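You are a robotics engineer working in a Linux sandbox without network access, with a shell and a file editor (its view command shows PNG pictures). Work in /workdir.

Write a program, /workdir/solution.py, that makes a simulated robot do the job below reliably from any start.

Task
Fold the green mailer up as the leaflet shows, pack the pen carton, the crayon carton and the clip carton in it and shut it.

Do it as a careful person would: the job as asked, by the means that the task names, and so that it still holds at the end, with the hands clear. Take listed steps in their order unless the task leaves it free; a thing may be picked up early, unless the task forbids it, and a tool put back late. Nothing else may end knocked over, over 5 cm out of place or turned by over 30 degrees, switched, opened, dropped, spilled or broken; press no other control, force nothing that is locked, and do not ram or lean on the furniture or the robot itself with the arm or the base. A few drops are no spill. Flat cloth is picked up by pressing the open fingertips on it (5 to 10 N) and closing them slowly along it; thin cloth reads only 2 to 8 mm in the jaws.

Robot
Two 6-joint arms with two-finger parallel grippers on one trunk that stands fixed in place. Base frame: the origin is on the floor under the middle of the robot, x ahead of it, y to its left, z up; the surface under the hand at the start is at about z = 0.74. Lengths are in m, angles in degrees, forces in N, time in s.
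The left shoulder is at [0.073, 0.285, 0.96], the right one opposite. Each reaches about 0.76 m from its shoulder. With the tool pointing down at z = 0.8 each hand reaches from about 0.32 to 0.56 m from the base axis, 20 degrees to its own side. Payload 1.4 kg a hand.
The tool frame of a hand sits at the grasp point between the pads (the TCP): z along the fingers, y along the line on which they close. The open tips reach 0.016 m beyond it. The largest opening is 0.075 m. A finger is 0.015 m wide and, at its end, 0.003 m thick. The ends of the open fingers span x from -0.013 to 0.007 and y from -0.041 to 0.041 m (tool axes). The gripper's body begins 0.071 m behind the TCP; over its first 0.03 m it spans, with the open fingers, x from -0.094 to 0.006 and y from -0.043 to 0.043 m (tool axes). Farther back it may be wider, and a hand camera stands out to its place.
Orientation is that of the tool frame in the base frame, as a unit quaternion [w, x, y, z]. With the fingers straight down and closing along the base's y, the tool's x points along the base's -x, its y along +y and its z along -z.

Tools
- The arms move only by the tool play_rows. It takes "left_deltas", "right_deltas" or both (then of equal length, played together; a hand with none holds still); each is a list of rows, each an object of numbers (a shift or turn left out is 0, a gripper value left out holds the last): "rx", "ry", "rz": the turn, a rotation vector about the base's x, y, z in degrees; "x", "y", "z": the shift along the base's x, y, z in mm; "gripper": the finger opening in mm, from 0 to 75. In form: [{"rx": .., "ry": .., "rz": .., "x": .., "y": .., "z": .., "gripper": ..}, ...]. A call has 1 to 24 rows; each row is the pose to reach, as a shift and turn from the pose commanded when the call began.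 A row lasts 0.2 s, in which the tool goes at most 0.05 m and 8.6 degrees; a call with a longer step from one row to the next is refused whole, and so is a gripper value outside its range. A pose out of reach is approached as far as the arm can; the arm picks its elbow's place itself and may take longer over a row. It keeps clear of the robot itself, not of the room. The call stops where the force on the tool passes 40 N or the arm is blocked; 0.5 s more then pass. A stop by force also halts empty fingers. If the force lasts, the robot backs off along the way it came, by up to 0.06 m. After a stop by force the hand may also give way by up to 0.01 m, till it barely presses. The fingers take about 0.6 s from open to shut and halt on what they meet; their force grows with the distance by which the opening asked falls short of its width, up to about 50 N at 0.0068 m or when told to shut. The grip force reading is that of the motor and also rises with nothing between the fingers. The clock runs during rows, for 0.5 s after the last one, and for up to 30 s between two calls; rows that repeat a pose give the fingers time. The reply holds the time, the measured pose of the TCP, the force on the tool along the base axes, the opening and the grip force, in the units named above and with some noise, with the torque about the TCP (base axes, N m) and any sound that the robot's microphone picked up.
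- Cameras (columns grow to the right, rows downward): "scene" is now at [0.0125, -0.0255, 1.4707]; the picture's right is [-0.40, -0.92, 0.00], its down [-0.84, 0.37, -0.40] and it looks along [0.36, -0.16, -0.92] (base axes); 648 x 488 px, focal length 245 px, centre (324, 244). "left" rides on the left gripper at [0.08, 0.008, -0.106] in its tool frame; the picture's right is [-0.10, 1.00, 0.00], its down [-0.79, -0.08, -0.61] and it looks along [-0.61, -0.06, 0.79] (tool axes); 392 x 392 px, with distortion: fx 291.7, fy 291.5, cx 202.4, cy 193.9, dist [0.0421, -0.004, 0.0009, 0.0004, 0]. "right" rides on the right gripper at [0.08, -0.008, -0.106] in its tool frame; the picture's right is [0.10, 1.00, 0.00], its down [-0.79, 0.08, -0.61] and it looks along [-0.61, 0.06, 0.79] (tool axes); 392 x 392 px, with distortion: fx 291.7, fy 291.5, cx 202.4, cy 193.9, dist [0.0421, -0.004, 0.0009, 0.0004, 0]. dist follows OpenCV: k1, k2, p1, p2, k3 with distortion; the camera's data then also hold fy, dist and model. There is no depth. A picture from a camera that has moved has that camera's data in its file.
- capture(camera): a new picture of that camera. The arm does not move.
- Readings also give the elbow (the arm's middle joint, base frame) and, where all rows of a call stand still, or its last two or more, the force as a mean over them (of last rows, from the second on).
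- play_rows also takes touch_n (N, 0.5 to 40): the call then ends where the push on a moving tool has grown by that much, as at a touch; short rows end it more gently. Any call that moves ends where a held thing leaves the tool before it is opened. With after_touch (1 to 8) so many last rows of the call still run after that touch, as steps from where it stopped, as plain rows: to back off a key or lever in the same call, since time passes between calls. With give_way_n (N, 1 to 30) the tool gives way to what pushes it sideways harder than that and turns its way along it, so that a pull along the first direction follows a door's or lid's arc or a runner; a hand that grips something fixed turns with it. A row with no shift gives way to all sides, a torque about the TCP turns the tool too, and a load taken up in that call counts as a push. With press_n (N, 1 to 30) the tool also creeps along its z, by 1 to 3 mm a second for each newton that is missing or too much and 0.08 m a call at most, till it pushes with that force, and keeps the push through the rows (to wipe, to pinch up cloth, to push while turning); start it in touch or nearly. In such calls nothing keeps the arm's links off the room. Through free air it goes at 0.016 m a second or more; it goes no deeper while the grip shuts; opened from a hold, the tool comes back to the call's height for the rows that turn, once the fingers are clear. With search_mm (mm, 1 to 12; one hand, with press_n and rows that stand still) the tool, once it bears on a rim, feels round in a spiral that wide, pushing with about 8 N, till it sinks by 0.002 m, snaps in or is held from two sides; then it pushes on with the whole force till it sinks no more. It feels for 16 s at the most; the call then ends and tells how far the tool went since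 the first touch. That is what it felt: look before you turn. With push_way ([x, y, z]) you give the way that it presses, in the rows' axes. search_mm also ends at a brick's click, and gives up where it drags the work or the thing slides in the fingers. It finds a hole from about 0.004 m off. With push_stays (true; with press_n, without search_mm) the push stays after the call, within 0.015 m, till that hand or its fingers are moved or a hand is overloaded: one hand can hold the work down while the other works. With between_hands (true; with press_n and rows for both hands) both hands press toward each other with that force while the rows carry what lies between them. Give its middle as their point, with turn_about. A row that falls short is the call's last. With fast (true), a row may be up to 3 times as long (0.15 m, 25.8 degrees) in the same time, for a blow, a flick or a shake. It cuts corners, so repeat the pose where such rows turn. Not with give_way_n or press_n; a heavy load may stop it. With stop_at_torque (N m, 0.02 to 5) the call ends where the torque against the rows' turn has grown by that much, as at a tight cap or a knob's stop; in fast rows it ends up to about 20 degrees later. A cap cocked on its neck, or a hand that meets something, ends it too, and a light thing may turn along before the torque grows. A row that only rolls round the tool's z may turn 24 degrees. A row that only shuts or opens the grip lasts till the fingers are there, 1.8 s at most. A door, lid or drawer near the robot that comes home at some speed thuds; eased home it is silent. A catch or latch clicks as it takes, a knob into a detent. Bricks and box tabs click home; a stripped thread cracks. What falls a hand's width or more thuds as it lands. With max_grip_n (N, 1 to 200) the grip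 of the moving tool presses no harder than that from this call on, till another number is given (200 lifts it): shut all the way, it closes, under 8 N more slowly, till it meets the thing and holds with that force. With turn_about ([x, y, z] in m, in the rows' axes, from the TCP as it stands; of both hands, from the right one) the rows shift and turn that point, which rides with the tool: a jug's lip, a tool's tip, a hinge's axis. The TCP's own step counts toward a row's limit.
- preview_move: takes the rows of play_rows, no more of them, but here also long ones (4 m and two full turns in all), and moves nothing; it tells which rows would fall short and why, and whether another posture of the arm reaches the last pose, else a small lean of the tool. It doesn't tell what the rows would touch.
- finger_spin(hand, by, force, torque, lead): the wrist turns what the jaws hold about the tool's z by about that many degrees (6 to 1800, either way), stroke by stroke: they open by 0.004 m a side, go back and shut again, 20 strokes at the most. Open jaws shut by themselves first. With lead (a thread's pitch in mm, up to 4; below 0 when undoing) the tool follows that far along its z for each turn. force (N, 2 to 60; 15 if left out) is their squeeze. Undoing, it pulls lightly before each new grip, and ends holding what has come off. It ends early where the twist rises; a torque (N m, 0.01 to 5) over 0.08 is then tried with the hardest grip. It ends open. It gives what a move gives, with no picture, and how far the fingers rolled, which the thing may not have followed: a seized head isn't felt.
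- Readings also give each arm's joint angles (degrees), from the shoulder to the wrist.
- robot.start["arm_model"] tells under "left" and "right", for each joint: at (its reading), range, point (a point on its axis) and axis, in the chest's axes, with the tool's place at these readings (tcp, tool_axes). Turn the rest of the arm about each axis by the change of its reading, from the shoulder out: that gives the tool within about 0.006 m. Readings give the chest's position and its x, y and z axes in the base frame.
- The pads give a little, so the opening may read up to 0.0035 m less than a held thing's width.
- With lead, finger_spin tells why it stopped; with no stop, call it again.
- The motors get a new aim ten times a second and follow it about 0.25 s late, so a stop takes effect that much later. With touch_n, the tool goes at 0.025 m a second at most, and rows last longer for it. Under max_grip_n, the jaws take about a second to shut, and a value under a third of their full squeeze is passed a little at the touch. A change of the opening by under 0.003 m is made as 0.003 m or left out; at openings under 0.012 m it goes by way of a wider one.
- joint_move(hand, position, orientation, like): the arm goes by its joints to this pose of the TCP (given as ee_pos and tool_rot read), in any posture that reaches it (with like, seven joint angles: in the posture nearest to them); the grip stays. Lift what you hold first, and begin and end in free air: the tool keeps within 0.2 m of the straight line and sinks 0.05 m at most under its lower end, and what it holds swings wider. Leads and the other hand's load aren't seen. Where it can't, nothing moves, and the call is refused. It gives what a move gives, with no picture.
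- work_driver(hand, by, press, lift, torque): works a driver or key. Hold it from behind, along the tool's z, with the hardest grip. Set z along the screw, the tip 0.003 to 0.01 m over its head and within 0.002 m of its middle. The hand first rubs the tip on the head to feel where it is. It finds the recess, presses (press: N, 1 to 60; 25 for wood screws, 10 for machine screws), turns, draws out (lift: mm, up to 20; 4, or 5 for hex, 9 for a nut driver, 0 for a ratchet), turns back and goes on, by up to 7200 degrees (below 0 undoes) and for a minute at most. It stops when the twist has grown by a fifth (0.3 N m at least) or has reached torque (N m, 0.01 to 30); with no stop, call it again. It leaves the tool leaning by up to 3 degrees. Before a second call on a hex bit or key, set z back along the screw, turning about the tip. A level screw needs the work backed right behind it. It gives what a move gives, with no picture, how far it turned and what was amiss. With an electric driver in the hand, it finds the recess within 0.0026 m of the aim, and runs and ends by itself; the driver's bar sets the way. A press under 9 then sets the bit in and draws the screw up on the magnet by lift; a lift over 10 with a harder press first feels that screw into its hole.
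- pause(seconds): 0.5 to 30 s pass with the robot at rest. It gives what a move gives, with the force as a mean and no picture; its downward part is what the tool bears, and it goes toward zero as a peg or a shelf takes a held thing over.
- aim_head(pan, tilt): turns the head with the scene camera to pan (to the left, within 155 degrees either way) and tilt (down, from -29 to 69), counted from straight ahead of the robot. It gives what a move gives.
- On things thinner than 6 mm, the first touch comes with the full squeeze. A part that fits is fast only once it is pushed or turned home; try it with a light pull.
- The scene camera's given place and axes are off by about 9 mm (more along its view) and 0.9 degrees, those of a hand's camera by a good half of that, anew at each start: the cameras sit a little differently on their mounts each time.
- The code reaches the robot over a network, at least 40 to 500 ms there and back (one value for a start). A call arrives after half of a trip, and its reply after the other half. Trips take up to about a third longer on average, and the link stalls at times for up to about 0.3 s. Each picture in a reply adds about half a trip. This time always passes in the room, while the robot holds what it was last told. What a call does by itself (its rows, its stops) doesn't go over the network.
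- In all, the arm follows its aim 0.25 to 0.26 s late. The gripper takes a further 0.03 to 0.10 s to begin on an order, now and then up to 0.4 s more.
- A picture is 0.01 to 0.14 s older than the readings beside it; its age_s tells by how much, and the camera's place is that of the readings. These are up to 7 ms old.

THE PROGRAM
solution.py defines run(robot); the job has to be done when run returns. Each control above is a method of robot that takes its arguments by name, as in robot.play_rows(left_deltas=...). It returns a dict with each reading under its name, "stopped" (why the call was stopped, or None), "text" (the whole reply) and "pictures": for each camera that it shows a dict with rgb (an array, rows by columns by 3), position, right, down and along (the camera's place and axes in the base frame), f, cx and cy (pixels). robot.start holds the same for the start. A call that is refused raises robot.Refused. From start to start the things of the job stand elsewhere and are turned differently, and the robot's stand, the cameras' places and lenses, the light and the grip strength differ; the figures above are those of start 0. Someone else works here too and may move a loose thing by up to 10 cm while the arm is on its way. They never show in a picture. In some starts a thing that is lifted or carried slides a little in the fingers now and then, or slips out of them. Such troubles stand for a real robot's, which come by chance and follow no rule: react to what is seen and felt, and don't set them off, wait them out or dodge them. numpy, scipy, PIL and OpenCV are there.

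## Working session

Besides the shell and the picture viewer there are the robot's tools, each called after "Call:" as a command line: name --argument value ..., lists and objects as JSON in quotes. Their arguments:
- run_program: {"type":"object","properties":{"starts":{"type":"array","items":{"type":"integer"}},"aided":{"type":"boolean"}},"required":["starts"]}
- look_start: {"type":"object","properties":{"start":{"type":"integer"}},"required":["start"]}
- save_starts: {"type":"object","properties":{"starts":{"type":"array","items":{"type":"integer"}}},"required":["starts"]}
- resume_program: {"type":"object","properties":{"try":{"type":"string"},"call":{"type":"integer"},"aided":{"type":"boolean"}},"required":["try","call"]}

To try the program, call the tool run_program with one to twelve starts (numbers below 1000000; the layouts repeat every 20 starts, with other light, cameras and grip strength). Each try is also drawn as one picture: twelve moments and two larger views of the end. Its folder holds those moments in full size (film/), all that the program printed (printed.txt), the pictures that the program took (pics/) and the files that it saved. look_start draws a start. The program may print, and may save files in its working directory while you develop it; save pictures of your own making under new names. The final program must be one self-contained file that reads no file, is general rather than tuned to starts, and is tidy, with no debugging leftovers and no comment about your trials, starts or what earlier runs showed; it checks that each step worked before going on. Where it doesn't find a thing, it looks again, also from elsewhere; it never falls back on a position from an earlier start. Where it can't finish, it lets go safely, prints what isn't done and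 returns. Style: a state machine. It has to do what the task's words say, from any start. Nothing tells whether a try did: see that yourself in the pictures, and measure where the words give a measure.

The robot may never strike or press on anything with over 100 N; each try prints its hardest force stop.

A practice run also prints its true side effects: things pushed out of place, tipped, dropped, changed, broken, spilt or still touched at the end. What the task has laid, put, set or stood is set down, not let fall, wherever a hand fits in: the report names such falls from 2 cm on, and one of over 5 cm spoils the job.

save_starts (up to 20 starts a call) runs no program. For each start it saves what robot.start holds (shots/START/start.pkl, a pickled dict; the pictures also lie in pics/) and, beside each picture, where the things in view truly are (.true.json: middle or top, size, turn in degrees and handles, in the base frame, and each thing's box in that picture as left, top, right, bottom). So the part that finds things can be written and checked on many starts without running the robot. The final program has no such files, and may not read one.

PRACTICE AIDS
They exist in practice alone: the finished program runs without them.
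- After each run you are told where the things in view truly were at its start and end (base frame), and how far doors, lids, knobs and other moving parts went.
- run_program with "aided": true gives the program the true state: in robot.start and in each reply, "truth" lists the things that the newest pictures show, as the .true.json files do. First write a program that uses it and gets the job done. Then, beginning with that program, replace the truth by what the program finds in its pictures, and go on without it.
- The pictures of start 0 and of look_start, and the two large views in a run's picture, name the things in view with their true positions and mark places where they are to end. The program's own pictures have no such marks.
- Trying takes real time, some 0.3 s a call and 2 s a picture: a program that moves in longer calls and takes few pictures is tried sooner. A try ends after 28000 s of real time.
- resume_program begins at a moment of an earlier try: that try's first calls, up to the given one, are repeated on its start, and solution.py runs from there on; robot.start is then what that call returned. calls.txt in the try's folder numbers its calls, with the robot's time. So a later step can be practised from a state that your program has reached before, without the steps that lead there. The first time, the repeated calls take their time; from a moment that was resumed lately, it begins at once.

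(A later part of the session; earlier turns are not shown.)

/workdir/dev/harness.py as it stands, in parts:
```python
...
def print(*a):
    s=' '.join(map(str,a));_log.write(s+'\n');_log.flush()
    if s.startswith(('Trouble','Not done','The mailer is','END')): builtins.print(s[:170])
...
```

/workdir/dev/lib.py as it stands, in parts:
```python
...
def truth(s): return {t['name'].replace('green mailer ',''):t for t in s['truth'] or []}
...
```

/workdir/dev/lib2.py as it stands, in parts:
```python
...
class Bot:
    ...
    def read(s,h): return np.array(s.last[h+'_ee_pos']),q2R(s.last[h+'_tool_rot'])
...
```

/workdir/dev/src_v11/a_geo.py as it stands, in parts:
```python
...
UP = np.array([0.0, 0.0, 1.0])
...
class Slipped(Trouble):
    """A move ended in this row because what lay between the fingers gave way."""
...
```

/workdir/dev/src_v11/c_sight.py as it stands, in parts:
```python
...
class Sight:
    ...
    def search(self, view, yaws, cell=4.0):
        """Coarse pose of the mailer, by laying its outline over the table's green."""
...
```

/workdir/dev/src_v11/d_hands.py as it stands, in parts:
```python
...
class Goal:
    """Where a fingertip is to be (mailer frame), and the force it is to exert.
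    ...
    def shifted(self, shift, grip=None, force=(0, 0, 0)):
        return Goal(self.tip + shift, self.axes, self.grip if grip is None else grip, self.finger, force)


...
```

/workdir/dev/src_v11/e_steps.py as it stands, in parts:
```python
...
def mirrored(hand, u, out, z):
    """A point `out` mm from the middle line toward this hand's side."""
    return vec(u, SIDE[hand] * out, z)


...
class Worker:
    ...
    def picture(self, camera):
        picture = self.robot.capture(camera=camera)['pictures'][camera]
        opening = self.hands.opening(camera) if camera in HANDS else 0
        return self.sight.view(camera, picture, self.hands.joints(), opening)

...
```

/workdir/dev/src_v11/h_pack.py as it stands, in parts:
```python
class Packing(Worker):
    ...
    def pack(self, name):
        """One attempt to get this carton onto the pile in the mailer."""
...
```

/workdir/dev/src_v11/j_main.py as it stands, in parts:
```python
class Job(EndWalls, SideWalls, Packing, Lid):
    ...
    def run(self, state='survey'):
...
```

```bash
cd /workdir; cat > dev/anom.py <<'E'
import sys,glob,re
for r in sorted(glob.glob(f'/workdir/runs/{sys.argv[1]}_*')):
    L=open(r+'/log.txt').read().split('\n');st='';o=[];cnt={}
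    for l in L:
        if l.startswith('##'): st=' '.join(l.split()[1:-1]);cnt[st]=cnt.get(st,0)+1
        w=l.split()
        if w and w[0] in('pinched','wiggled','peeled','drawn'): cnt[w[0]]=cnt.get(w[0],0)+1
        if l.startswith('  L '):
            for n,a,b in re.findall(r'(\w+)=(-?\d+)~(-?\d+)',l):
                if abs(int(a)-int(b))>20 and n not in('lfe','rfe','lbe','rbe'): o.append(f'{w[1]}:{n}={a}~{b}')
            m=re.search(r' d(-?\d+),(-?\d+),(-?\d+) (\d\.\d+)',l)
            if m and (float(m[4])<0.45 or abs(int(m[3]))>4): o.append(f'{w[1]}:{m[0]}')
    print(r.split('/')[-1],{k:v for k,v in cnt.items() if v>{'pinched':6,'peeled':1,'pack':4,'wiggled':0,'drawn':1}.get(k,1)},' '.join(o))
E
python3 dev/anom.py 115; cat src/i_lid.py
```

```text
115_start4003 {'wiggled': 3, 'pack': 5} 
115_start4006 {'wiggled': 1} 
115_start4007 {'wiggled': 2, 'pack': 5} 
115_start4009 {'wiggled': 2, 'pack': 5} 
115_start4012 {'wiggled': 2} 
115_start4013 {'wiggled': 2, 'pack': 5} 
115_start4014 {'wiggled': 1} 
115_start4015 {'pinched': 7, 'wiggled': 2, 'pack': 5} fold_wing:llw=92~13 push_round:llw=92~30 push_round:llw=92~55
115_start4017 {'wiggled': 1} 
115_start4019 {'wiggled': 2, 'pack': 5} 


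class Lid(Worker):
    """Creasing the tuck flap and the wings, and shutting the lid."""

    @staticmethod
    def on_lid(hand, lid, grip, force=(0, 0, 0), out=74, off=0.0):
        """The fingers, from the side, astride of the lid; the rear pad is `off` mm behind it."""
        p, _ = ride('lid', {'back wall': 90, 'lid': lid}, mirrored(hand, 190, out, -off))
        return Goal(p, turn(0, -lid, 0) @ lean(hand, -84, 0, 58), grip, -SIDE[hand], force)

    def grip_lid(self, hand):
        """Take the lid by its side, and slide the mailer to between the arms by it."""
        stand = self.angle('lid')
        self.approach(**{hand: self.on_lid(hand, stand, 60, out=190, off=24)})
        self.hands.move(**{hand: self.on_lid(hand, stand, 60, out=80, off=24)}, speed=80)
        self.hands.move(**{hand: [self.on_lid(hand, stand, 16, out=80, off=5),
                                  self.on_lid(hand, stand, 0, out=80)]}, speed=30)
        self.carry(hand, self.on_lid(hand, -12, 0, out=80), (382, -35, 0))
        self.hands.move(**{hand: self.on_lid(hand, -12, 0, -6 * UP, 80)}, speed=40)
        self.note('gripped', hand, 0, ('scene',))
        self.require_card(hand, 'lid')
        self.look({'lid': -9}, spread=3)

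    @staticmethod
    def on_tuck(lid, tuck, force=0.0, radius=52, off=0.0):
        """The right hand's fingertips on the tuck flap's outer face, their slanted edges toward it."""
        p, R = ride('tuck flap', {'back wall': 90, 'lid': lid, 'tuck flap': tuck}, (239.3 + radius, -22, -off))
        p[2] = max(p[2], 84)
        return Goal(p, lean('right', 0, ramp(lid + tuck, (70, 12), (135, 30), (170, 34)), 5), 50, 0, force * R[:, 2])

    @staticmethod
    def round_tuck(lid, tuck, grip, out=65, off=0.0, force=0.0, radius=36):
        """The right hand's fingers, from the side, astride of the tuck flap."""
        p, R = ride('tuck flap', {'back wall': 90, 'lid': lid, 'tuck flap': tuck}, (239.3 + radius, -out, -off))
        return Goal(p, turn(0, -min(lid + tuck, 88), 0) @ lean('right', -86, 0, 58), grip, 1, force * R[:, 2])

    def bend_tuck(self, lid=-12):
        """Grip the tuck flap and roll it forward; the outer finger alone pushes it the last part of the way."""
        start = self.sight.angles['tuck flap']
        self.hands.swing(right=self.round_tuck(lid, start, 50, 130, 22))
        self.hands.move(right=self.round_tuck(lid, start, 50, off=22), speed=80)
        self.hands.move(right=[self.round_tuck(lid, start, 14, off=5), self.round_tuck(lid, start, 0)], speed=30)
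        self.hands.move(right=[self.round_tuck(lid, tuck, 0, force=1) for tuck in (20, 40, 60, 80, 100)])
        self.note('rolled', 'right', 1, ('scene',))
        self.hands.move(right=[self.round_tuck(lid, 56, 0), self.round_tuck(lid, 50, 30, off=12),
                               self.round_tuck(lid, 50, 30, 130, 12)], speed=80)
        self.look({'tuck flap': 48}, {'tuck flap': 20})
        self.require('tuck flap', 35)

    def press_tuck(self, lid=-8):
        """Push the tuck flap down past square, so that it keeps a good bend."""
        start = self.angle('tuck flap')
        above = self.on_tuck(lid, start, off=25)
        self.hands.swing(right=above.shifted(vec(0, -125, 0)))
        self.hands.move(right=above)
        self.sweep('right', lambda a, extra: self.on_tuck(lid, a, ramp(a, (start, 0), (95, 4.5)) + extra), start, 122)
        self.hands.move(right=[self.on_tuck(lid, 95, 2), self.on_tuck(lid, 66, off=25),
                               self.on_tuck(lid, 66, off=25).shifted(vec(-20, -140, 10))], speed=80)
        self.look({'tuck flap': 65}, {'tuck flap': start}, hands=['right'])
        self.require('tuck flap', 56)

    def pinch_wing(self, hand, lid=-8, grip=13):
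        """Push a wing round and pinch it toward the lid."""
        wing = f'{hand} lid wing'
        start, axes = self.angle(wing), self.on_lid(hand, lid, 0).axes

        def push(angle, force=0.0, off=0.0):
            radius = ramp(angle, (100, 48), (145, 40))
            p, R = ride(wing, {'back wall': 90, 'lid': lid, wing: angle}, mirrored(hand, 194, 92 + radius, -3 - off))
            return Goal(p, axes, ramp(angle, (20, 0), (75, 72), (110, 72), (145, 56)), SIDE[hand], force * R[:, 2])
        behind = push(start, off=28)
        self.hands.swing(**{hand: behind.shifted(mirrored(hand, 0, 60, 30))})
        self.hands.move(**{hand: behind}, speed=80)
        self.hands.move(**{hand: push(start)}, speed=60)
        grasp = self.push_round(hand, wing, lambda angle: push(angle, 2.5), (30, 55, 80, 112, 145))
        self.hands.move(**{hand: [self.on_lid(hand, lid, 28, mirrored(hand, 0, -1, 0), 60),
                                  self.on_lid(hand, lid, grip, out=60)], OTHER[hand]: [grasp] * 2}, speed=30)
        self.hands.move(**{hand: [self.on_lid(hand, lid, grip, out=60)] * 2})
        self.note('pinched', hand, 0, ('scene',))
        self.hands.move(**{hand: [self.on_lid(hand, lid, 20, out=66), self.on_lid(hand, lid, 44, out=76, off=3),
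                                  self.on_lid(hand, lid, 50, out=105, off=8)]}, speed=25)
        self.hands.move(**{hand: self.on_lid(hand, lid, 50, out=170, off=8)})

    def fold_wing(self, hand):
        """Crease a wing till it stands square to the lid, which the other hand holds."""
        wing = f'{hand} lid wing'
        for grip in (13, 10, 8):
            if self.angle(wing) < 83:
                self.pinch_wing(hand, grip=grip)
                self.look(*({wing: angle} for angle in (92, 55, 15)), hands=[hand])
        self.require(wing, 83)

    def grip_tuck(self):
        """Take the tuck flap with the right hand, to hold the lid by it."""
        lid, tuck = self.angle('lid'), self.angle('tuck flap')
        self.hands.swing(right=self.round_tuck(lid, tuck, 44, 130, 20))
        self.hands.move(right=self.round_tuck(lid, tuck, 44, off=20), speed=80)
        self.hands.move(right=[self.round_tuck(lid, tuck, 14, off=5), self.round_tuck(lid, tuck, 0)], speed=30)
        self.hands.move(right=self.round_tuck(-10, tuck, 0).shifted(0, force=-4 * UP), speed=40)
        self.note('regrip', 'right', 1, ('scene',))
        self.require_card('right', 'tuck flap')

    def leave_lid(self):
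        self.hands.move(left=[self.on_lid('left', -12, 0, out=80), self.on_lid('left', -12, 36, out=80, off=15),
                              self.on_lid('left', -12, 36, out=185, off=15)], speed=80)
        self.look()

    def tip_lid(self):
        """Draw the lid forward by the tuck flap, so that it stays leaning over the box, and let go."""
        tuck = self.angle('tuck flap')
        steps = (-6, 74, 5, 0.5), (4, 80, 5, 1), (16, 72, 4, 1), (26, 62, 3, 0.5), (32, 56, 3, 0)
        self.hands.move(right=[self.round_tuck(lid, bend, 0).shifted(0, force=(-pull, 0, -down))
                               for lid, bend, down, pull in steps], speed=40)
        self.note('tipped', 'right', 1, ('scene',))
        self.hands.move(right=[self.round_tuck(16, tuck, 0), self.round_tuck(16, tuck, 30, off=12),
                               self.round_tuck(16, tuck, 30, 140, 12)], speed=60)

    @staticmethod
    def behind_lid(lid, force=0.0, v=36, off=4.0):
        """The left hand's shut fingers on the lid's outer face."""
        p, R = ride('lid', {'back wall': 90, 'lid': lid}, (197.5, v, -off))
        way = blend(lid, (0, -0.25, -0.8, -0.52), (45, -0.05, -0.72, -0.7), (90, 0, -0.6, -0.8))
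        return Goal(p, pointing(way, np.cross(way, UP)), 0, 0, force * R[:, 2])

    def tuck_in(self):
        """The left hand lowers the lid while the right one curls the tuck flap in behind the front wall."""
        lid, tuck = self.angle('lid'), self.angle('tuck flap')
        self.hands.swing(left=self.behind_lid(lid, v=170, off=30), right=self.on_tuck(lid, tuck, off=60))
        self.hands.move(left=self.behind_lid(lid, off=20), right=self.on_tuck(lid, tuck, off=15), speed=80)
        self.hands.move(left=self.behind_lid(lid, off=10), right=self.on_tuck(lid, tuck), speed=40)
        trim, least = np.zeros(3), min(lid + 7, 48)
        for lid, tuck, push, curl in ((0, 78, 0, 1.4), (20, 92, 0, 2.8), (24, 104, 0, 3.6), (28, 110, 1, 4),
                                      (36, 112, 2.5, 4.4), (44, 112, 3, 4.6), (52, 112, 3.2, 4.4), (61, 112, 3.4, 3.4)):
            lid = max(lid, least)
            goal = self.on_tuck(min(lid, 56), tuck, curl)
            self.hands.move(left=self.behind_lid(lid, push, off=4 if push else 12),
                            right=goal.shifted(trim, force=goal.force), speed=60)
            self.look({'lid': lid - 2, 'tuck flap': tuck + 3}, spread=5)
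            trim[0] = np.clip(trim[0] + 0.5 * (goal.tip - self.hands.tip('right'))[0], -15, 15)
        away = self.on_tuck(56, 112).shifted(vec(-25, 0, 5))
        self.hands.move(right=away, left=self.behind_lid(68, 3.4), speed=40)
        self.hands.move(right=away.shifted(vec(-10, -60, 60)))
        self.look({'lid': 66, 'tuck flap': 104})

    def press_lid(self):
        """Press the lid home, following the mailer as it yields."""
        for lid, tuck in ((80, 96), (92, 88)):
            self.hands.move(left=self.behind_lid(lid, 5), speed=50)
            self.look({'lid': min(lid + 3, 91), 'tuck flap': tuck})
        self.hands.move(left=self.behind_lid(90, off=30), speed=30)
```

```bash
cd /workdir; grep -n "def \|^class " src/c_sight.py | head -50; sed -n '/    def search/,/^def table_edge/p' src/c_sight.py
```

```text
6:class View:
9:    def __init__(self, name, picture, joints=None, opening=0):
23:    def project(self, points):
29:    def rays(self, pixels):
36:    def meet(self, pixels, height):
41:    def inside(self, pixels, margin=0):
45:    def shows(self, pixels, margin=0):
50:    def sample(image, pixels):
54:class Sight:
66:    def __init__(self, start):
77:    def pose(self):
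81:    def angles(self):
84:    def shape(self):
87:    def offsets(self, hand):
90:    def reset(self, index, value, spread):
95:    def expect(self, angles, spread):
99:    def loosen(self, pose):
103:    def view(self, name, picture, joints, opening):
113:    def place(self, view):
130:    def hidden(self, view):
154:    def match(self, view, shape, reach):
173:        def covered(index, px):
189:        def along(image, shift):
205:    def fit(self, views, reaches=(20, 14, 10, 7, 5, 4, 3, 3)):
243:    def best_fit(self, views, guesses, spread):
256:    def track(self, views, guesses, spread):
276:    def scan(self, views, hinges):
287:    def green_share(self, view, points):
293:    def search(self, view, yaws, cell=4.0):
310:    def fit_fingertips(self, hand, views, opening):
332:def table_edge(view):
345:def find_fingertip(image, guess, half=34):
363:def carton_colour(view, name):
373:def colour_spots(view, name, height):
378:class Carton:
381:    def __init__(self, centre, heading, size):
384:    def on_edge(self):
387:    def corners(self):
391:    def footprint(self):
397:def fit_carton(view, pixels, size):
414:    def misses(p):
421:def find_carton(view, name):
    def search(self, view, yaws, cell=4.0):
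        """Coarse pose of the mailer, by laying its outline over the table's green."""
        xs, ys = np.meshgrid(np.arange(-100, 1000, cell), np.arange(-700, 700, cell), indexing='ij')
        grid = np.stack([xs, ys, np.full_like(xs, TABLE_Z)], -1)
        pixels = view.project(grid)
        light, green = view.sample(view.light, pixels), view.sample(view.green, pixels) > self.GREEN
        seen = view.shows(pixels)
        bare = ~green & (light > 0.6 * np.percentile(light[seen], 85))
        evidence = np.float32(seen * (green * 1.0 - bare))
        rays, pad, best = grid.reshape(-1, 3) - view.eye, 60, (-np.inf, None)
        for yaw in yaws:
            cover = Shape((*self.pose[:2], yaw), self.angles).hit(view.eye, rays)[0] >= 0
            score = cv2.matchTemplate(np.pad(evidence, pad), np.float32(cover.reshape(xs.shape)), cv2.TM_CCORR)
            shift = (vec(*np.unravel_index(score.argmax(), score.shape)) - pad) * cell
            best = max(best, (score.max() / cover.sum(), vec(*self.pose[:2] + shift, yaw)), key=lambda b: b[0])
        return best[1]

    def fit_fingertips(self, hand, views, opening):
        """Correct a hand camera's mount by where its own fingertips show."""
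        view = views[0]
        image = np.median([v.rgb[..., 1] for v in views], 0)
        self.place(view)
        tips = np.array([view.tool[0] + view.tool[1] @ vec(5, s * (opening / 2 + 1.5), 16) for s in (-1, 1)])
        seen = [find_fingertip(image, guess) for guess in view.project(tips)]
        if any(pixel is None for pixel in seen):
            return
        prior, part = self.x.copy(), self.MOUNT[hand]
        for _ in range(3):
            twists = self.place(view)[0][part]
            J = np.zeros((4, len(self.x)))
            for i, tw in enumerate(twists):
                moved = tips - 1e-3 * (tw[:3] + np.cross(tw[3:], tips))
                J[:, part.start + i] = (view.project(moved) - view.project(tips)).ravel() / 1e-3
            miss = (seen - view.project(tips)).ravel() + J @ (self.x - prior)
            gain = self.cov @ J.T @ np.linalg.inv(J @ self.cov @ J.T + 0.6 ** 2 * np.eye(4))
            self.x = prior + gain @ miss
        self.cov -= gain @ J @ self.cov


def table_edge(view):
```

```bash
cd /workdir; sed -n 243,292p src/c_sight.py; cat > dev/exp.py <<'E'
PLAN={'pen':[150,100],'crayon':[100,60],'clip':[92,0]}
def job(j):
    move=j.hands.move;cur=[None]
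    def faulty(**k):
        h=j.hands.carrying
        if h and k.get('speed')==90 and PLAN[cur[0]]:
            v=PLAN[cur[0]].pop(0);g=k[h][0]
            at=Goal(mirrored(h,-25*v/235,v,104),g.axes,0);move(**{h:[g,at]},speed=90)
            j.hands.carrying=None;move(**{h:[at.shifted(0,75)]*4});move(**{h:at.shifted(25*UP,75)});move(**{h:[at.shifted(25*UP,0)]*4});j.hands.carrying=h
            j.picture('scene');print('DROP',cur[0],v,[(n,t['centre'],t['yaw'],t.get('tilt')) for n,t in j.robot.truth.items() if cur[0] in n])
            raise Slipped(1)
        move(**k)
    j.hands.move=faulty;pack=j.pack
    def p(n): cur[0]=n;pack(n)
    j.pack=p;j.patience=10
    def stop(): 
        j.picture('scene');print([(n,t['centre'],t['yaw'],t.get('tilt')) for n,t in j.robot.truth.items() if 'carton' in n]);return 'done'
    j.state_first_flaps=stop
    j.run('pack')
E
python3 dev/mk2.py exp 115_start4017 pack
```

```text
    def best_fit(self, views, guesses, spread):
        """Fit from each guess of hinge angles, and keep the one that explains the views best."""
        before, results = (self.x, self.cov), []
        for guess in guesses:
            self.x, self.cov = before[0].copy(), before[1].copy()
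            for view in views:
                view.slack = np.zeros(6)
            self.expect(guess, spread)
            share = self.fit(views)
            results.append((self.score, share, self.x, self.cov))
        _, share, self.x, self.cov = max(results, key=lambda result: result[0])
        return share

    def track(self, views, guesses, spread):
        """Follow the mailer to where the views show it, the first being the scene's.

        If it is not where it was, search the table. If that fails too, the estimate stays.
        """
        self.loosen(self.pose.copy())
        before = self.x.copy(), self.cov.copy()
        share = self.best_fit(views, guesses, spread)
        if share < 0.55:
            near = share, self.x, self.cov
            self.x, self.cov = before[0].copy(), before[1].copy()
            self.expect(guesses[0], spread)
            unmoved = 0, self.x.copy(), self.cov.copy()
            self.place(views[0])
            self.loosen(self.search(views[0], self.pose[2] + np.radians(np.arange(-36, 37, 6))))
            share = self.best_fit(views, guesses, spread)
            if share < max(0.5, near[0] + 0.1):
                share, self.x, self.cov = near if near[0] > 0.35 else unmoved
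        return share

    def scan(self, views, hinges):
        """Guess the angles of these hinges one after the other, without relying on their estimates."""
        self.loosen(self.pose.copy())
        x, cov, guess = self.x.copy(), self.cov.copy(), {}
        for hinge in hinges:
            angles = range(-32 if 'ear' in hinge else -10, 105, 22)
            self.best_fit(views, [{**guess, hinge: angle} for angle in angles], 8)
            guess[hinge] = self.angles[hinge]
            self.x, self.cov = x.copy(), cov.copy()
        return guess

    def green_share(self, view, points):
        """Of these points, the share that shows green though the mailer is not thought to cover it."""
        pixels = view.project(points)
        free = view.shows(pixels) & (self.shape().hit(view.eye, points - view.eye)[0] < 0)
        return (free & (view.sample(view.green, pixels) > self.GREEN)).sum() / max(free.sum(), 20)

resume 115_start4017 355
```

```bash
cd /workdir; ls; cat dev/exp.py; wc -l src/*.py
```

```text
dev
pics
runs
shots
solution.py
src
start0
v
PLAN={'pen':[150,100],'crayon':[100,60],'clip':[92,0]}
def job(j):
    move=j.hands.move;cur=[None]
    def faulty(**k):
        h=j.hands.carrying
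        if h and k.get('speed')==90 and PLAN[cur[0]]:
            v=PLAN[cur[0]].pop(0);g=k[h][0]
            at=Goal(mirrored(h,-25*v/235,v,104),g.axes,0);move(**{h:[g,at]},speed=90)
            j.hands.carrying=None;move(**{h:[at.shifted(0,75)]*4});move(**{h:at.shifted(25*UP,75)});move(**{h:[at.shifted(25*UP,0)]*4});j.hands.carrying=h
            j.picture('scene');print('DROP',cur[0],v,[(n,t['centre'],t['yaw'],t.get('tilt')) for n,t in j.robot.truth.items() if cur[0] in n])
            raise Slipped(1)
        move(**k)
    j.hands.move=faulty;pack=j.pack
    def p(n): cur[0]=n;pack(n)
    j.pack=p;j.patience=10
    def stop(): 
        j.picture('scene');print([(n,t['centre'],t['yaw'],t.get('tilt')) for n,t in j.robot.truth.items() if 'carton' in n]);return 'done'
    j.state_first_flaps=stop
    j.run('pack')
   151 src/a_geo.py
   142 src/b_model.py
   440 src/c_sight.py
   252 src/d_hands.py
   308 src/e_steps.py
   116 src/f_walls.py
   171 src/g_sides.py
   206 src/h_pack.py
   151 src/i_lid.py
   213 src/j_main.py
  2150 total
```

Call:
resume_program --try "115_start4017" --call 355 --aided true

```text
start 4017: the program ran to its end; ended at 820 s after 401 calls; force stops 0; side effects: pk pens was dropped, not set down; pen carton was let fall 5 cm into its place; picture: runs/116_start4017/film.png
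truly, at the start (base frame, m): green mailer middle [0.393, -0.077, 0.741], turned -90.0 degrees; pen carton middle [0.544, 0.161, 0.748], turned -101.0 degrees; green mailer inside top [0.397, -0.077, 0.743], turned -90.0 degrees; crayon carton middle [0.435, 0.24, 0.748], turned -90.0 degrees; clip carton middle [0.405, -0.431, 0.749], turned -60.0 degrees; green mailer left front ear middle [0.3, 0.047, 0.741], turned to -0.0 degrees (shut 90.0, open 0.0); green mailer left wall top middle [0.392, 0.102, 0.741], turned to 0.0 degrees (shut 90.0, open 0.0); green mailer left outer wall middle [0.392, 0.063, 0.741], turned to -0.0 degrees (shut 90.0, open 0.0); green mailer left inner wall middle [0.392, 0.142, 0.741], turned to 0.0 degrees (shut 90.0, open 0.0); green mailer left back ear middle [0.484, 0.048, 0.741], turned to 0.0 degrees (shut 90.0, open 0.0); green mailer front wall middle [0.3, -0.078, 0.741], turned to 0.0 degrees (shut 90.0, open 0.0); green mailer right front ear middle [0.302, -0.203, 0.741], turned to -0.0 degrees (shut 90.0, open 0.0); green mailer right outer wall middle [0.393, -0.218, 0.741], turned to -0.0 degrees (shut 90.0, open 0.0); green mailer right wall top middle [0.394, -0.257, 0.741], turned to 0.0 degrees (shut 90.0, open 0.0); green mailer back wall middle [0.486, -0.077, 0.741], turned to -0.0 degrees (shut 90.0, open 0.0); green mailer right inner wall middle [0.394, -0.297, 0.741], turned to 0.0 degrees (shut 90.0, open 0.0)
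truly, at the end (base frame, m): green mailer middle [0.37, -0.081, 0.741], turned -92.0 degrees; pen carton middle [0.359, 0.071, 0.791], turned -92.0 degrees; green mailer inside top [0.374, -0.081, 0.743], turned -92.0 degrees; crayon carton middle [0.445, 0.283, 0.748], turned -92.0 degrees; clip carton middle [0.405, -0.431, 0.749], turned -60.0 degrees; green mailer right lid wing middle [0.426, -0.2, 0.87], turned to 17.4 degrees (shut 90.0, open 0.0); green mailer right wall top middle [0.367, -0.181, 0.815], turned to 89.6 degrees (shut 90.0, open 0.0); green mailer right outer wall middle [0.367, -0.184, 0.778], turned to 89.6 degrees (shut 90.0, open 0.0); green mailer right inner wall middle [0.367, -0.177, 0.779], turned to 89.8 degrees (shut 90.0, open 0.0); green mailer right back ear middle [0.399, -0.181, 0.777], turned to 89.6 degrees (shut 90.0, open 0.0); green mailer lid middle [0.438, -0.082, 0.869], turned to -9.6 degrees (shut 90.0, open 0.0); green mailer front wall middle [0.313, -0.079, 0.778], turned to 89.1 degrees (shut 90.0, open 0.0); green mailer back wall middle [0.427, -0.082, 0.778], turned to 89.1 degrees (shut 90.0, open 0.0); green mailer tuck flap middle [0.454, -0.083, 0.955], turned to -1.0 degrees (shut 90.0, open 0.0); yellow t-shirt middle [0.528, 0.53, 0.772], its own corners (two of the hem, then the upper outer ends) [[0.449, 0.525, 0.741], [0.521, 0.533, 0.741], [0.577, 0.431, 0.741], [0.473, 0.606, 0.741]], the middle of its top edge [0.612, 0.507, 0.745], 21% lying open; sealed card mailer middle [0.593, -0.48, 0.744], turned -93.0 degrees
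truly, parts that move: green mailer left front ear turns from 90 (shut) to 0 (open) degrees: -0 at the start, -48.4 to 172 on the way, 89.7 at the end; green mailer left wall top turns from 90 (shut) to 0 (open) degrees: 0 at the start, 0 to 98.5 on the way, 86 at the end; green mailer left outer wall turns from 90 (shut) to 0 (open) degrees: -0 at the start, -0 to 90.5 on the way, 89.6 at the end; green mailer left inner wall turns from 90 (shut) to 0 (open) degrees: 0 at the start, 0 to 109.3 on the way, 93.4 at the end; green mailer left back ear turns from 90 (shut) to 0 (open) degrees: 0 at the start, -3.1 to 172 on the way, 89.7 at the end; green mailer front wall turns from 90 (shut) to 0 (open) degrees: 0 at the start, 0 to 152.5 on the way, 89.1 at the end; green mailer right front ear turns from 90 (shut) to 0 (open) degrees: -0 at the start, -48.4 to 172 on the way, 89.6 at the end; green mailer right outer wall turns from 90 (shut) to 0 (open) degrees: -0 at the start, -0.5 to 90.7 on the way, 89.6 at the end
Trouble in "pack": what was held has left the fingers
Trouble in "pack": the pen carton is not to be seen
Trouble in "pack": the pen carton is not to be seen
Trouble in "pack": the pen carton is not to be seen
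Trouble in "pack": the pen carton is not to be seen
Trouble in "pack": the pen carton is not to be seen
Trouble in "pack": the pen carton is not to be seen
Trouble in "pack": the pen carton is not to be seen
Trouble in "pack": the pen carton is not to be seen
Trouble in "pack": the pen carton is not to be seen
Trouble in "pack": the pen carton is not to be seen
END of patience
END 756 bw=89 fw=89 lid=-10 rbe=90 rfe=90 riw=90 rlw=17 row=90 rwt=90 @370,-81,-2
```

```bash
cd /workdir; cat src/h_pack.py src/j_main.py
```

```text
class Packing(Worker):
    """Finding the cartons and stacking them in the mailer."""

    def place_of(self, carton):
        """A carton's middle and its heading in degrees, in the mailer's frame."""
        return self.hands.local(carton.centre), np.degrees(carton.heading - self.sight.pose[2])

    def pile(self):
        """Height of what lies in the mailer."""
        return BOARD + sum(CARTONS[name][2] for name in self.packed)

    def seek(self, name):
        """Find a carton on the table with the scene camera, or else with the hands' cameras; or None."""
        self.hands.swing(**{hand: self.stood_back(hand) for hand in HANDS})
        self.look()
        view = self.picture('scene')
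        found = {other: find_carton(view, other) for other in CARTONS if other not in self.packed}
        carton = found.pop(name)
        self.neighbours = [other for other in found.values() if other]
        for x, out, ahead, inward in ((330, 330, 10, 0), (440, 330, 15, 20), (380, 430, 15, -15), (280, 280, 0, 30)):
            if carton is None:
                self.hands.swing(**{hand: self.over_table(hand, x, out, 210, 0, ahead, inward) for hand in HANDS})
                carton = find_carton(self.picture('left'), name) or find_carton(self.picture('right'), name)
        return carton

    def blocker(self, carton):
        """Another carton that leaves the fingers no room beside this one, or None."""
        for other in self.neighbours:
            offsets = (other.footprint() - carton.centre) @ spin(UP * carton.heading)
            if (np.abs(offsets[:, :2]) < (28, 48)).all(1).any():
                return other
        return None

    def from_above(self, hand, tip, yaws, tilts, grip, room=True):
        """The first of these ways to reach down to a point that the arm can take, clear of the mailer."""
        away = unit((tip - self.hands.local(shoulder(hand))) * (1, 1, 0))
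        edges = self.hands.local(self.sight.shape().edges()[0])
        for tilt, inward in tilts:
            for yaw in yaws:
                goal = Goal(tip, aim(yaw, tilt * away[0], tilt * away[1] - SIDE[hand] * inward), grip)
                try:
                    elbow = min(self.hands.posture(hand, g, leeway=1)[2] for g in (goal, goal.shifted(100 * UP)))
                except Trouble:
                    continue
                in_the_way = (np.abs((edges - tip) @ goal.axes)[:, :2] < (105, 42 + grip / 2)).all(1).any()
                if elbow > np.radians(38) and not (room and in_the_way):
                    return goal
        return None

    def grasp_for(self, hand, carton):
        """The fingers astride of a carton's width, or None where they cannot get there."""
        if carton.on_edge():
            return None
        middle, heading = self.place_of(carton)
        yaw = (heading - PACKING_YAW[hand] + 90) % 180 - 90 + PACKING_YAW[hand]
        grasp = self.from_above(hand, middle * (1, 1, 0) + 4 * UP, (yaw, yaw + 180), ((0, 0), (4, 0), (8, 0)), 75)
        return grasp if grasp and abs(grasp.axes[2, 1]) < 0.04 else None

    def slide(self, hand, down, shift):
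        """Slide a carton by a fingertip on it."""
        self.hands.move(**{hand: down.shifted(10 * UP)})
        self.hands.move(**{hand: [down, down.shifted(0, force=-3 * UP)]}, speed=25)
        self.hands.move(**{hand: down.shifted(shift, force=1.5 * unit(shift) - 3 * UP)}, speed=60)
        self.note('drawn', hand, 0, ('scene',))
        self.lift(hand)

    def shove(self, hand, carton, shift):
        """Reach for a carton on the table and slide it by this much, by its leading end."""
        middle, heading = self.place_of(carton)
        along = spin(UP * np.radians(heading))[:, 0]
        lead = carton.size[0] / 2 - 25 if abs(along @ unit(shift)) > 0.8 else 0
        spot = middle + along * lead * np.sign(along @ shift) + carton.size[2] / 2 * UP
        down = self.from_above(hand, spot, (0, PACKING_YAW[hand], -PACKING_YAW[hand]),
                               [(tilt, inward) for inward in (0, 15, 30) for tilt in (0, 10, 20, 30, 40, 50)], 0)
        if down is None:
            raise Trouble('a carton lies out of reach')
        self.hands.swing(**{hand: down.shifted(100 * UP)})
        self.slide(hand, down, shift)

    def crosswise(self, carton, toward):
        """The direction across a carton, on the side of this point."""
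        middle, heading = self.place_of(carton)
        across = spin(UP * np.radians(heading))[:, 1]
        return across * np.sign(across @ (toward - middle))

    def draw_near(self, hand, carton):
        """Slide a carton to where it can be gripped, or topple it if it stands on edge."""
        middle = self.place_of(carton)[0]
        foot = self.hands.local(shoulder(hand)) * (1, 1, 0) + middle[2] * UP
        end = mirrored(hand, middle[0], max(SIDE[hand] * middle[1], 285), middle[2])
        end = foot + unit(end - foot) * np.clip(np.linalg.norm(end - foot) - 25, 260, 440)
        self.shove(hand, carton,
                   50 * self.crosswise(carton, mirrored(hand, 0, 320, 0)) if carton.on_edge() else end - middle)

    def look_down(self, hand, goal, shift=30):
        """A picture of what a hand would grip at this goal, from over it and `shift` toward its camera."""
        self.hands.move(**{hand: goal.shifted(110 * UP + shift * goal.axes[:, 0], 75)})
        return self.picture(hand)

    def look_closer(self, hand, grasp, name, carton):
        """The carton as the hand's camera finds it, or as it was if no more than its colour shows there, or None."""
        for shift in (40, 10, 70):
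            view = self.look_down(hand, grasp, shift)
            found = find_carton(view, name)
            if found:
                return found
        spots = colour_spots(view, name, carton.centre[2])
        near = np.linalg.norm(spots - carton.centre, axis=1) < carton.size[0] / 2 + 20
        return carton if near.sum() > max(300, 0.9 * len(near)) else None

    def require_carton(self, hand, width):
        if abs(self.hands.opening(hand) - width + 1.5) > 6:
            raise Trouble('the carton is not between the fingers')

    def pick_up(self, hand, grasp, width):
        self.hands.move(**{hand: [grasp.shifted(60 * UP), grasp.shifted(20 * UP)]})
        self.hands.move(**{hand: grasp}, speed=30)
        self.hands.move(**{hand: [grasp.shifted(0, 0)] * 6}, options={'max_grip_n': 22})
        self.note('gripped', hand, 0, ('scene',))
        self.require_carton(hand, width)
        self.hands.carrying = hand

    def into_mailer(self, hand, u, v, z):
        tilts = (0, 0), (4, 0), (8, 0), (14, 0)
        goal = self.from_above(hand, vec(u, v, z), [PACKING_YAW[hand]], tilts, 0, room=False)
        if goal is None:
            raise Trouble('the mailer stands out of reach')
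        return goal

    def put_in(self, hand, grasp, width):
        """Carry the carton low to the mailer's side, then over the wall and down onto what lies there."""
        down = self.into_mailer(hand, 2, 0, self.pile() + np.clip(self.hands.tip(hand)[2], 2, 8))
        beside = Goal(mirrored(hand, -25, 235, 32), down.axes, 0)
        self.hands.move(**{hand: [grasp.shifted(6 * UP, 0), grasp.shifted(28 * UP, 0)]}, speed=60)
        outward = mirrored(hand, 0, max(300 - abs(grasp.tip[1]), 0), 28)
        self.hands.swing(**{hand: [grasp.shifted(outward, 0), beside.shifted(mirrored(hand, 0, 60, 0)), beside]})
        self.require_carton(hand, width)
        self.note('beside', hand, 0, (hand,))
        over_the_wall = [beside.shifted(72 * UP), Goal((2, 0, 104), down.axes, 0), down.shifted(14 * UP)]
        self.hands.move(**{hand: over_the_wall}, speed=90)
        self.require_carton(hand, width)
        self.hands.carrying = None
        self.hands.move(**{hand: down.shifted(0, force=-2 * UP)}, speed=25)
        self.note('down', hand, 0, ('scene',))
        self.hands.move(**{hand: [down.shifted(0, width + 16)] * 4}, options={'max_grip_n': 200})
        self.hands.move(**{hand: [down.shifted(height * UP, width + 16) for height in (25, 90)]}, speed=70)

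    def set_down(self, hand):
        """Lower what may still be in the fingers onto what lies under it."""
        self.hands.carrying, tip = None, self.hands.tip(hand)
        if self.hands.opening(hand) > 10:
            over_floor, over_wall = (np.abs(tip[:2]) < [(45, 60), (80, 140)]).all(1)
            level = self.pile() if over_floor else 75 if over_wall else 0
            self.hands.move(**{hand: Goal((*tip[:2], level + 6), self.hands.tool(hand)[1], 0)}, speed=25)

    def settle(self, hand, name):
        """See if the carton lies in the mailer, and slide it clear of where the lid's flaps go."""
        top = self.pile() + CARTONS[name][2]
        for nudges_left in (2, 1, 0):
            view = self.look_down(hand, self.into_mailer(hand, 0, 0, 4))
            spots = self.hands.local(colour_spots(view, name, TABLE_Z + top))[:, :2]
            spots = spots[(np.abs(spots) < (70, 120)).all(1)]
            if len(spots) < 400:
                break
            ends = np.percentile(spots, (0.5, 99.5), axis=0)
            print('  inside', name, len(spots), ends.ravel())  # DEV
            if (np.abs(ends - (4, 0)) < (48, 86)).all() or not nudges_left:
                self.packed.append(name)
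                break
            middle = ends.mean(0)
            down = self.into_mailer(hand, *np.clip(middle, (-24, -20), (24, 20)), top)
            self.hands.move(**{hand: down.shifted((110 - top) * UP)})
            self.slide(hand, down, vec(2 - middle[0], -middle[1], 0))
        self.hands.move(**{hand: Goal(mirrored(hand, -25, 235, 120), self.hands.planned(hand).axes, 75)})

    def pack(self, name):
        """One attempt to get this carton onto the pile in the mailer."""
        carton = self.seek(name)
        if carton is None or (np.abs(self.place_of(carton)[0][:2]) < (85, 110)).all():
            self.hands.swing(left=self.stood_back('left'), right=self.into_mailer('right', -25, -235, 120))
            self.settle('right', name)
            if name not in self.packed:
                raise Trouble(f'the {name} carton is not to be seen')
            return
        hand = 'left' if self.place_of(carton)[0][1] > 0 else 'right'
        grasp = self.grasp_for(hand, carton)
        print('  carton', name, carton.centre, np.degrees(carton.heading), carton.size, grasp is None)  # DEV
        if grasp is None or self.grasps_tried[name] > 2:
            self.grasps_tried[name] = 0
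            self.draw_near(hand, carton)
            return
        self.grasps_tried[name] += 1
        blocker = self.blocker(carton)
        if blocker:
            self.shove(hand, blocker, 45 * self.crosswise(carton, self.place_of(blocker)[0]))
            return
        self.hands.swing(**{hand: grasp.shifted(110 * UP)})
        carton = self.look_closer(hand, grasp, name, carton)
        print('  close', carton and carton.centre, carton and np.degrees(carton.heading))  # DEV
        grasp = carton and self.grasp_for(hand, carton)
        if grasp is not None:
            self.pick_up(hand, grasp, carton.size[1])
            self.put_in(hand, grasp, carton.size[1])
            self.settle(hand, name)


class Job(EndWalls, SideWalls, Packing, Lid):
    """The state machine. Each state gives the name of the next one.

    survey > crease walls > front wall > ears > right side > left side > pack >
    first flaps > last flap > shut > press lid > done

    A failed check leads to `recover`, which goes back into that chain, if need be
    by way of `loose tabs`, `take rim` or `take tuck`.
    """

    def __init__(self, robot):
        super().__init__(robot)
        self.visits = Counter()
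        self.unsure = ()                                  # the creases that the present state works on

    def state_survey(self):
        self.survey()
        self.calibrate()
        return 'crease walls'

    def state_crease_walls(self):
        self.unsure = 'back wall', 'front wall', 'right lid wing'
        self.centre(355, 125)
        if self.angle('back wall') < 30:
            self.free_wing()
            self.scoop()
            self.unhold('left')
            if self.angle('front wall') < 12:
                self.crease_front()
            self.lift_back()
        else:
            self.hold('left', -25, -55, (85, 20, 22), 19)
        self.bend_back()
        self.require('front wall', 12)
        return 'front wall'

    def state_front_wall(self):
        self.unsure = 'front wall', 'left front ear', 'right front ear'
        self.centre(385, 90)
        self.flatten_front()
        self.require('front wall', 76)
        return 'ears'

    def state_ears(self):
        self.unsure = ['back wall', 'front wall'] + [f'{hand} {wall} ear' for wall in AHEAD for hand in HANDS]
        self.grip_front()
        self.fold_ear('right', 'front')
        self.leave_front()
        self.look()
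        self.fold_ear('left', 'front')
        self.leave_corner('left', 'front')
        self.look()
        pinched = self.angle('left back ear') > 25
        if pinched:
            self.fold_ear('left', 'back')
        else:
            self.grip_back()
        self.leave_corner('right', 'front', 91)
        self.look({'back wall': 85, 'front wall': 87}, spread=4)
        self.fold_ear('right', 'back')
        if not pinched:
            self.leave_back()
            self.look()
            self.fold_ear('left', 'back')
        self.leave_corner('right', 'back')
        self.look(hands=['right'])
        return 'right side'

    def state_right_side(self):
        self.unsure = ['back wall', 'front wall', 'left back ear'] + [f'right {panel}' for panel in SIDE_WALL]
        self.carry('left', self.on_corner('left', 'back', 76, 0), self.work_place(372))
        grasp = self.on_corner('left', 'back', 76, 0, -10 * UP)
        self.hands.move(left=grasp)
        self.look({'back wall': 82}, spread=4)
        self.raise_side('right', grasp, 252)
        self.hands.move(left=self.on_corner('left', 'back', 85, 0, -10 * UP))
        self.look_at_side('right', {'back wall': 89})
        self.fold_side('right')
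        self.latch('right')
        self.look()
        self.leave_corner('left', 'back', 85)
        self.look()
        return 'left side'

    def state_loose_tabs(self):
        hand = 'left' if self.locked else 'right'
        self.sight.expect({f'{hand} wall top': 70, f'{hand} inner wall': 110,
                           f'{hand} front ear': 90, f'{hand} back ear': 90}, 2)
        self.grip_rim(hand)
        self.latch(hand)
        return 'left side' if hand == 'right' else 'recover'

    def state_take_rim(self):
        self.grip_rim('right')
        return 'left side'

    def state_left_side(self):
        self.unsure = [f'left {panel}' for panel in SIDE_WALL]
        grasp = self.on_rim('right', 0, 24, 32, 0, 8)
        self.carry('right', self.on_rim('right', 0, 24, 32), self.work_place(385, -45))
        self.hands.move(right=grasp)
        self.look()
        self.raise_side('left', grasp, 105)
        self.look_at_side('left', {})
        self.fold_side('left')
        self.latch('left')
        self.unsure = ()
        self.look()
        self.sight.loosen((max(362, self.edge + 72), np.clip(self.home[1] - 25, -75, 35), 0))
        self.hands.move(**{hand: self.on_rim(hand, 0, 24, 32) for hand in HANDS}, speed=60, rate=15)
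        self.look()
        self.hands.move(**{hand: [self.on_rim(hand, 0, 24, 32, 30), self.on_rim(hand, -50, 100, 32, 30)]
                           for hand in HANDS}, speed=60)
        self.inspect()
        return 'pack'

    def state_pack(self):
        for name in CARTONS:
            if name not in self.packed:
                self.pack(name)
                return 'pack'
        self.inspect()
        return 'first flaps'

    def state_first_flaps(self):
        self.unsure = 'lid', 'tuck flap', 'right lid wing', 'left lid wing'
        self.grip_lid('left')
        if self.angle('tuck flap') < 35:
            self.bend_tuck()
        if self.angle('tuck flap') < 56:
            self.press_tuck()
        self.fold_wing('right')
        self.grip_tuck()
        self.leave_lid()
        return 'last flap'

    def state_take_tuck(self):
        self.grip_tuck()
        self.look({'lid': -8})
        return 'last flap'

    def state_last_flap(self):
        self.fold_wing('left')
        self.hands.swing(left=self.aside('left'))
        self.tip_lid()
        self.inspect({'lid': 6}, {'lid': -10})
        return 'shut'

    def state_shut(self):
        self.tuck_in()
        return 'press lid'

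    def state_press_lid(self):
        self.press_lid()
        self.inspect({'lid': 91}, {'lid': 70}, {'lid': 45, 'tuck flap': 66})
        self.require('lid', LID_SHUT)
        return 'done'

    def state_recover(self):
        """Let go, see how the mailer stands, and go on with the first step that is not done."""
        self.let_go()
        if self.home is None:
            return 'survey'
        self.hands.swing(**{hand: self.aside(hand) for hand in HANDS})
        self.track(hands=HANDS)
        self.inspect(self.sight.scan([self.picture(camera) for camera in ('scene', *HANDS)], self.unsure))
        if any(self.angle(wall) > 78 and wall not in self.locked for wall in ('left outer wall', 'right outer wall')):
            return 'loose tabs'
        if not self.locked:
            if self.angle('back wall') < 50 or self.angle('front wall') < 12:
                return 'crease walls'
            return 'ears' if self.visits['ears'] else 'front wall'
        if 'left outer wall' not in self.locked:
            return 'take rim'
        if len(self.packed) < len(CARTONS):
            return 'pack'
        if self.angle('lid') > 62:
            self.hands.swing(left=self.behind_lid(self.angle('lid'), off=50))
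            return 'press lid'
        if self.angle('tuck flap') < 56 or self.angle('right lid wing') < 83:
            return 'first flaps'
        return 'take tuck' if self.angle('left lid wing') < 83 or self.angle('lid') < 0 else 'shut'

    def let_go(self):
        """Set down what is carried and free both hands, the one that holds the mailer down last."""
        for hand in sorted(HANDS, key=lambda h: self.hands.arms[h].pressing is not None):
            if self.hands.carrying == hand:
                self.attempt(self.set_down, hand)
            self.withdraw(hand)

    def not_done(self):
        missing = [f'the {hand} side wall is not locked' for hand in HANDS if f'{hand} outer wall' not in self.locked]
        missing += [f'the {name} carton is not packed' for name in CARTONS if name not in self.packed]
        return missing + ['the lid is not shut']

    def run(self, state='survey'):
        while state != 'done':
            print('##', state, self.robot.n)  # DEV
            self.ckpt(state)
            self.visits[state] += 1
            if self.visits[state] > MOST_VISITS.get(state, 4):
                self.let_go()
                print('Not done: ' + '; '.join(self.not_done()) + '.')
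                return
            try:
                state = getattr(self, 'state_' + state.replace(' ', '_'))()
            except (Trouble, self.robot.Refused, ValueError, cv2.error) as trouble:
                print(f'Trouble in "{state}": {trouble}')
                self.note_trouble(trouble)  # DEV
                state = 'recover'
        print('The mailer is folded, packed and shut.')
```

```bash
cd /workdir; ls runs/116_start4017 runs/116_start4017/pics | head -60; cat runs/116_start4017/log.txt | cut -c1-200 | head -40
```

```text
runs/116_start4017:
calls.txt
film
film.png
log.txt
pics
printed.txt
shots.pkl
solution.py
states.pkl

runs/116_start4017/pics:
396_right.json
396_right.png
398_scene.json
398_scene.png
399_scene.json
399_scene.png
402_left.json
402_left.png
406_scene.json
406_scene.png
409_left.json
409_left.png
414_scene.json
414_scene.png
415_scene.json
415_scene.png
416_left.json
416_left.png
417_right.json
417_right.png
424_scene.json
424_scene.png
425_left.json
425_left.png
426_right.json
426_right.png
427_scene.json
427_scene.png
428_left.json
428_left.png
429_right.json
429_right.png
431_scene.json
431_scene.png
432_left.json
432_left.png
433_right.json
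433_right.png
435_scene.json
435_scene.png
436_scene.json
436_scene.png
438_left.json
438_left.png
439_right.json
439_right.png
441_left.json
441_left.png
## pack 355
  L seek  @363,-75,-1 d-7,5,1 0.84
  carton pen [529.6 175.7 748. ] 75.64869734439932 [150.  45.  16.] False
  close [531.3 177.1 748. ] 75.97414066776602
    gripped  @370,-80,-2 | l [163 256   0] F [-1  0  2] g45
    beside  @370,-80,-2 | l [-27 237  29] F [-1  0  3] g45
DROP pen 150 [('pen carton', [0.359, 0.071, 0.791], -92.0, 36)]
Trouble in "pack": what was held has left the fingers
   at ['state_pack', 'p', 'pack', 'put_in', 'faulty']
    bw=89 fw=89 lbe=90 lfe=90 liw=93 low=90 lwt=86 lid=-10 riw=90 rwt=90 @370,-81,-2
## recover 376
  L state_recover lwt=86~90 @363,-77,-0 d-7,4,2 0.72
  L inspect lwt=86~90 @364,-76,-0 d-6,5,2 0.71
## pack 392
  L seek  @364,-76,-0 d-6,5,2 0.77
Trouble in "pack": the pen carton is not to be seen
   at ['state_pack', 'p', 'pack']
    bw=89 fw=89 lwt=86 lid=-10 rbe=90 rfe=90 riw=90 rlw=17 row=90 rwt=90 @370,-81,-2
## recover 414
  L state_recover lwt=86~90 @364,-76,-0 d-6,5,2 0.71
  L inspect lwt=86~90 @364,-76,-0 d-6,5,2 0.70
## pack 430
  L seek  @364,-76,-0 d-6,5,2 0.77
Trouble in "pack": the pen carton is not to be seen
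   at ['state_pack', 'p', 'pack']
    bw=89 fw=89 lwt=86 lid=-10 rbe=90 rfe=90 riw=90 rlw=17 row=90 rwt=90 @370,-81,-2
## recover 452
  L state_recover lwt=86~90 @364,-76,-0 d-6,5,2 0.70
  L inspect lwt=86~90 @364,-76,-0 d-6,5,2 0.71
## pack 468
  L seek  @364,-76,-0 d-6,5,2 0.77
Trouble in "pack": the pen carton is not to be seen
   at ['state_pack', 'p', 'pack']
    bw=89 fw=89 lid=-10 rbe=90 rfe=90 riw=90 rlw=17 row=90 rwt=90 @370,-81,-2
## recover 490
  L state_recover lwt=86~90 @364,-76,-0 d-6,5,2 0.73
  L inspect lwt=86~90 @364,-76,-0 d-6,5,2 0.71
## pack 506
  L seek  @364,-76,-0 d-6,5,2 0.76
Trouble in "pack": the pen carton is not to be seen
```

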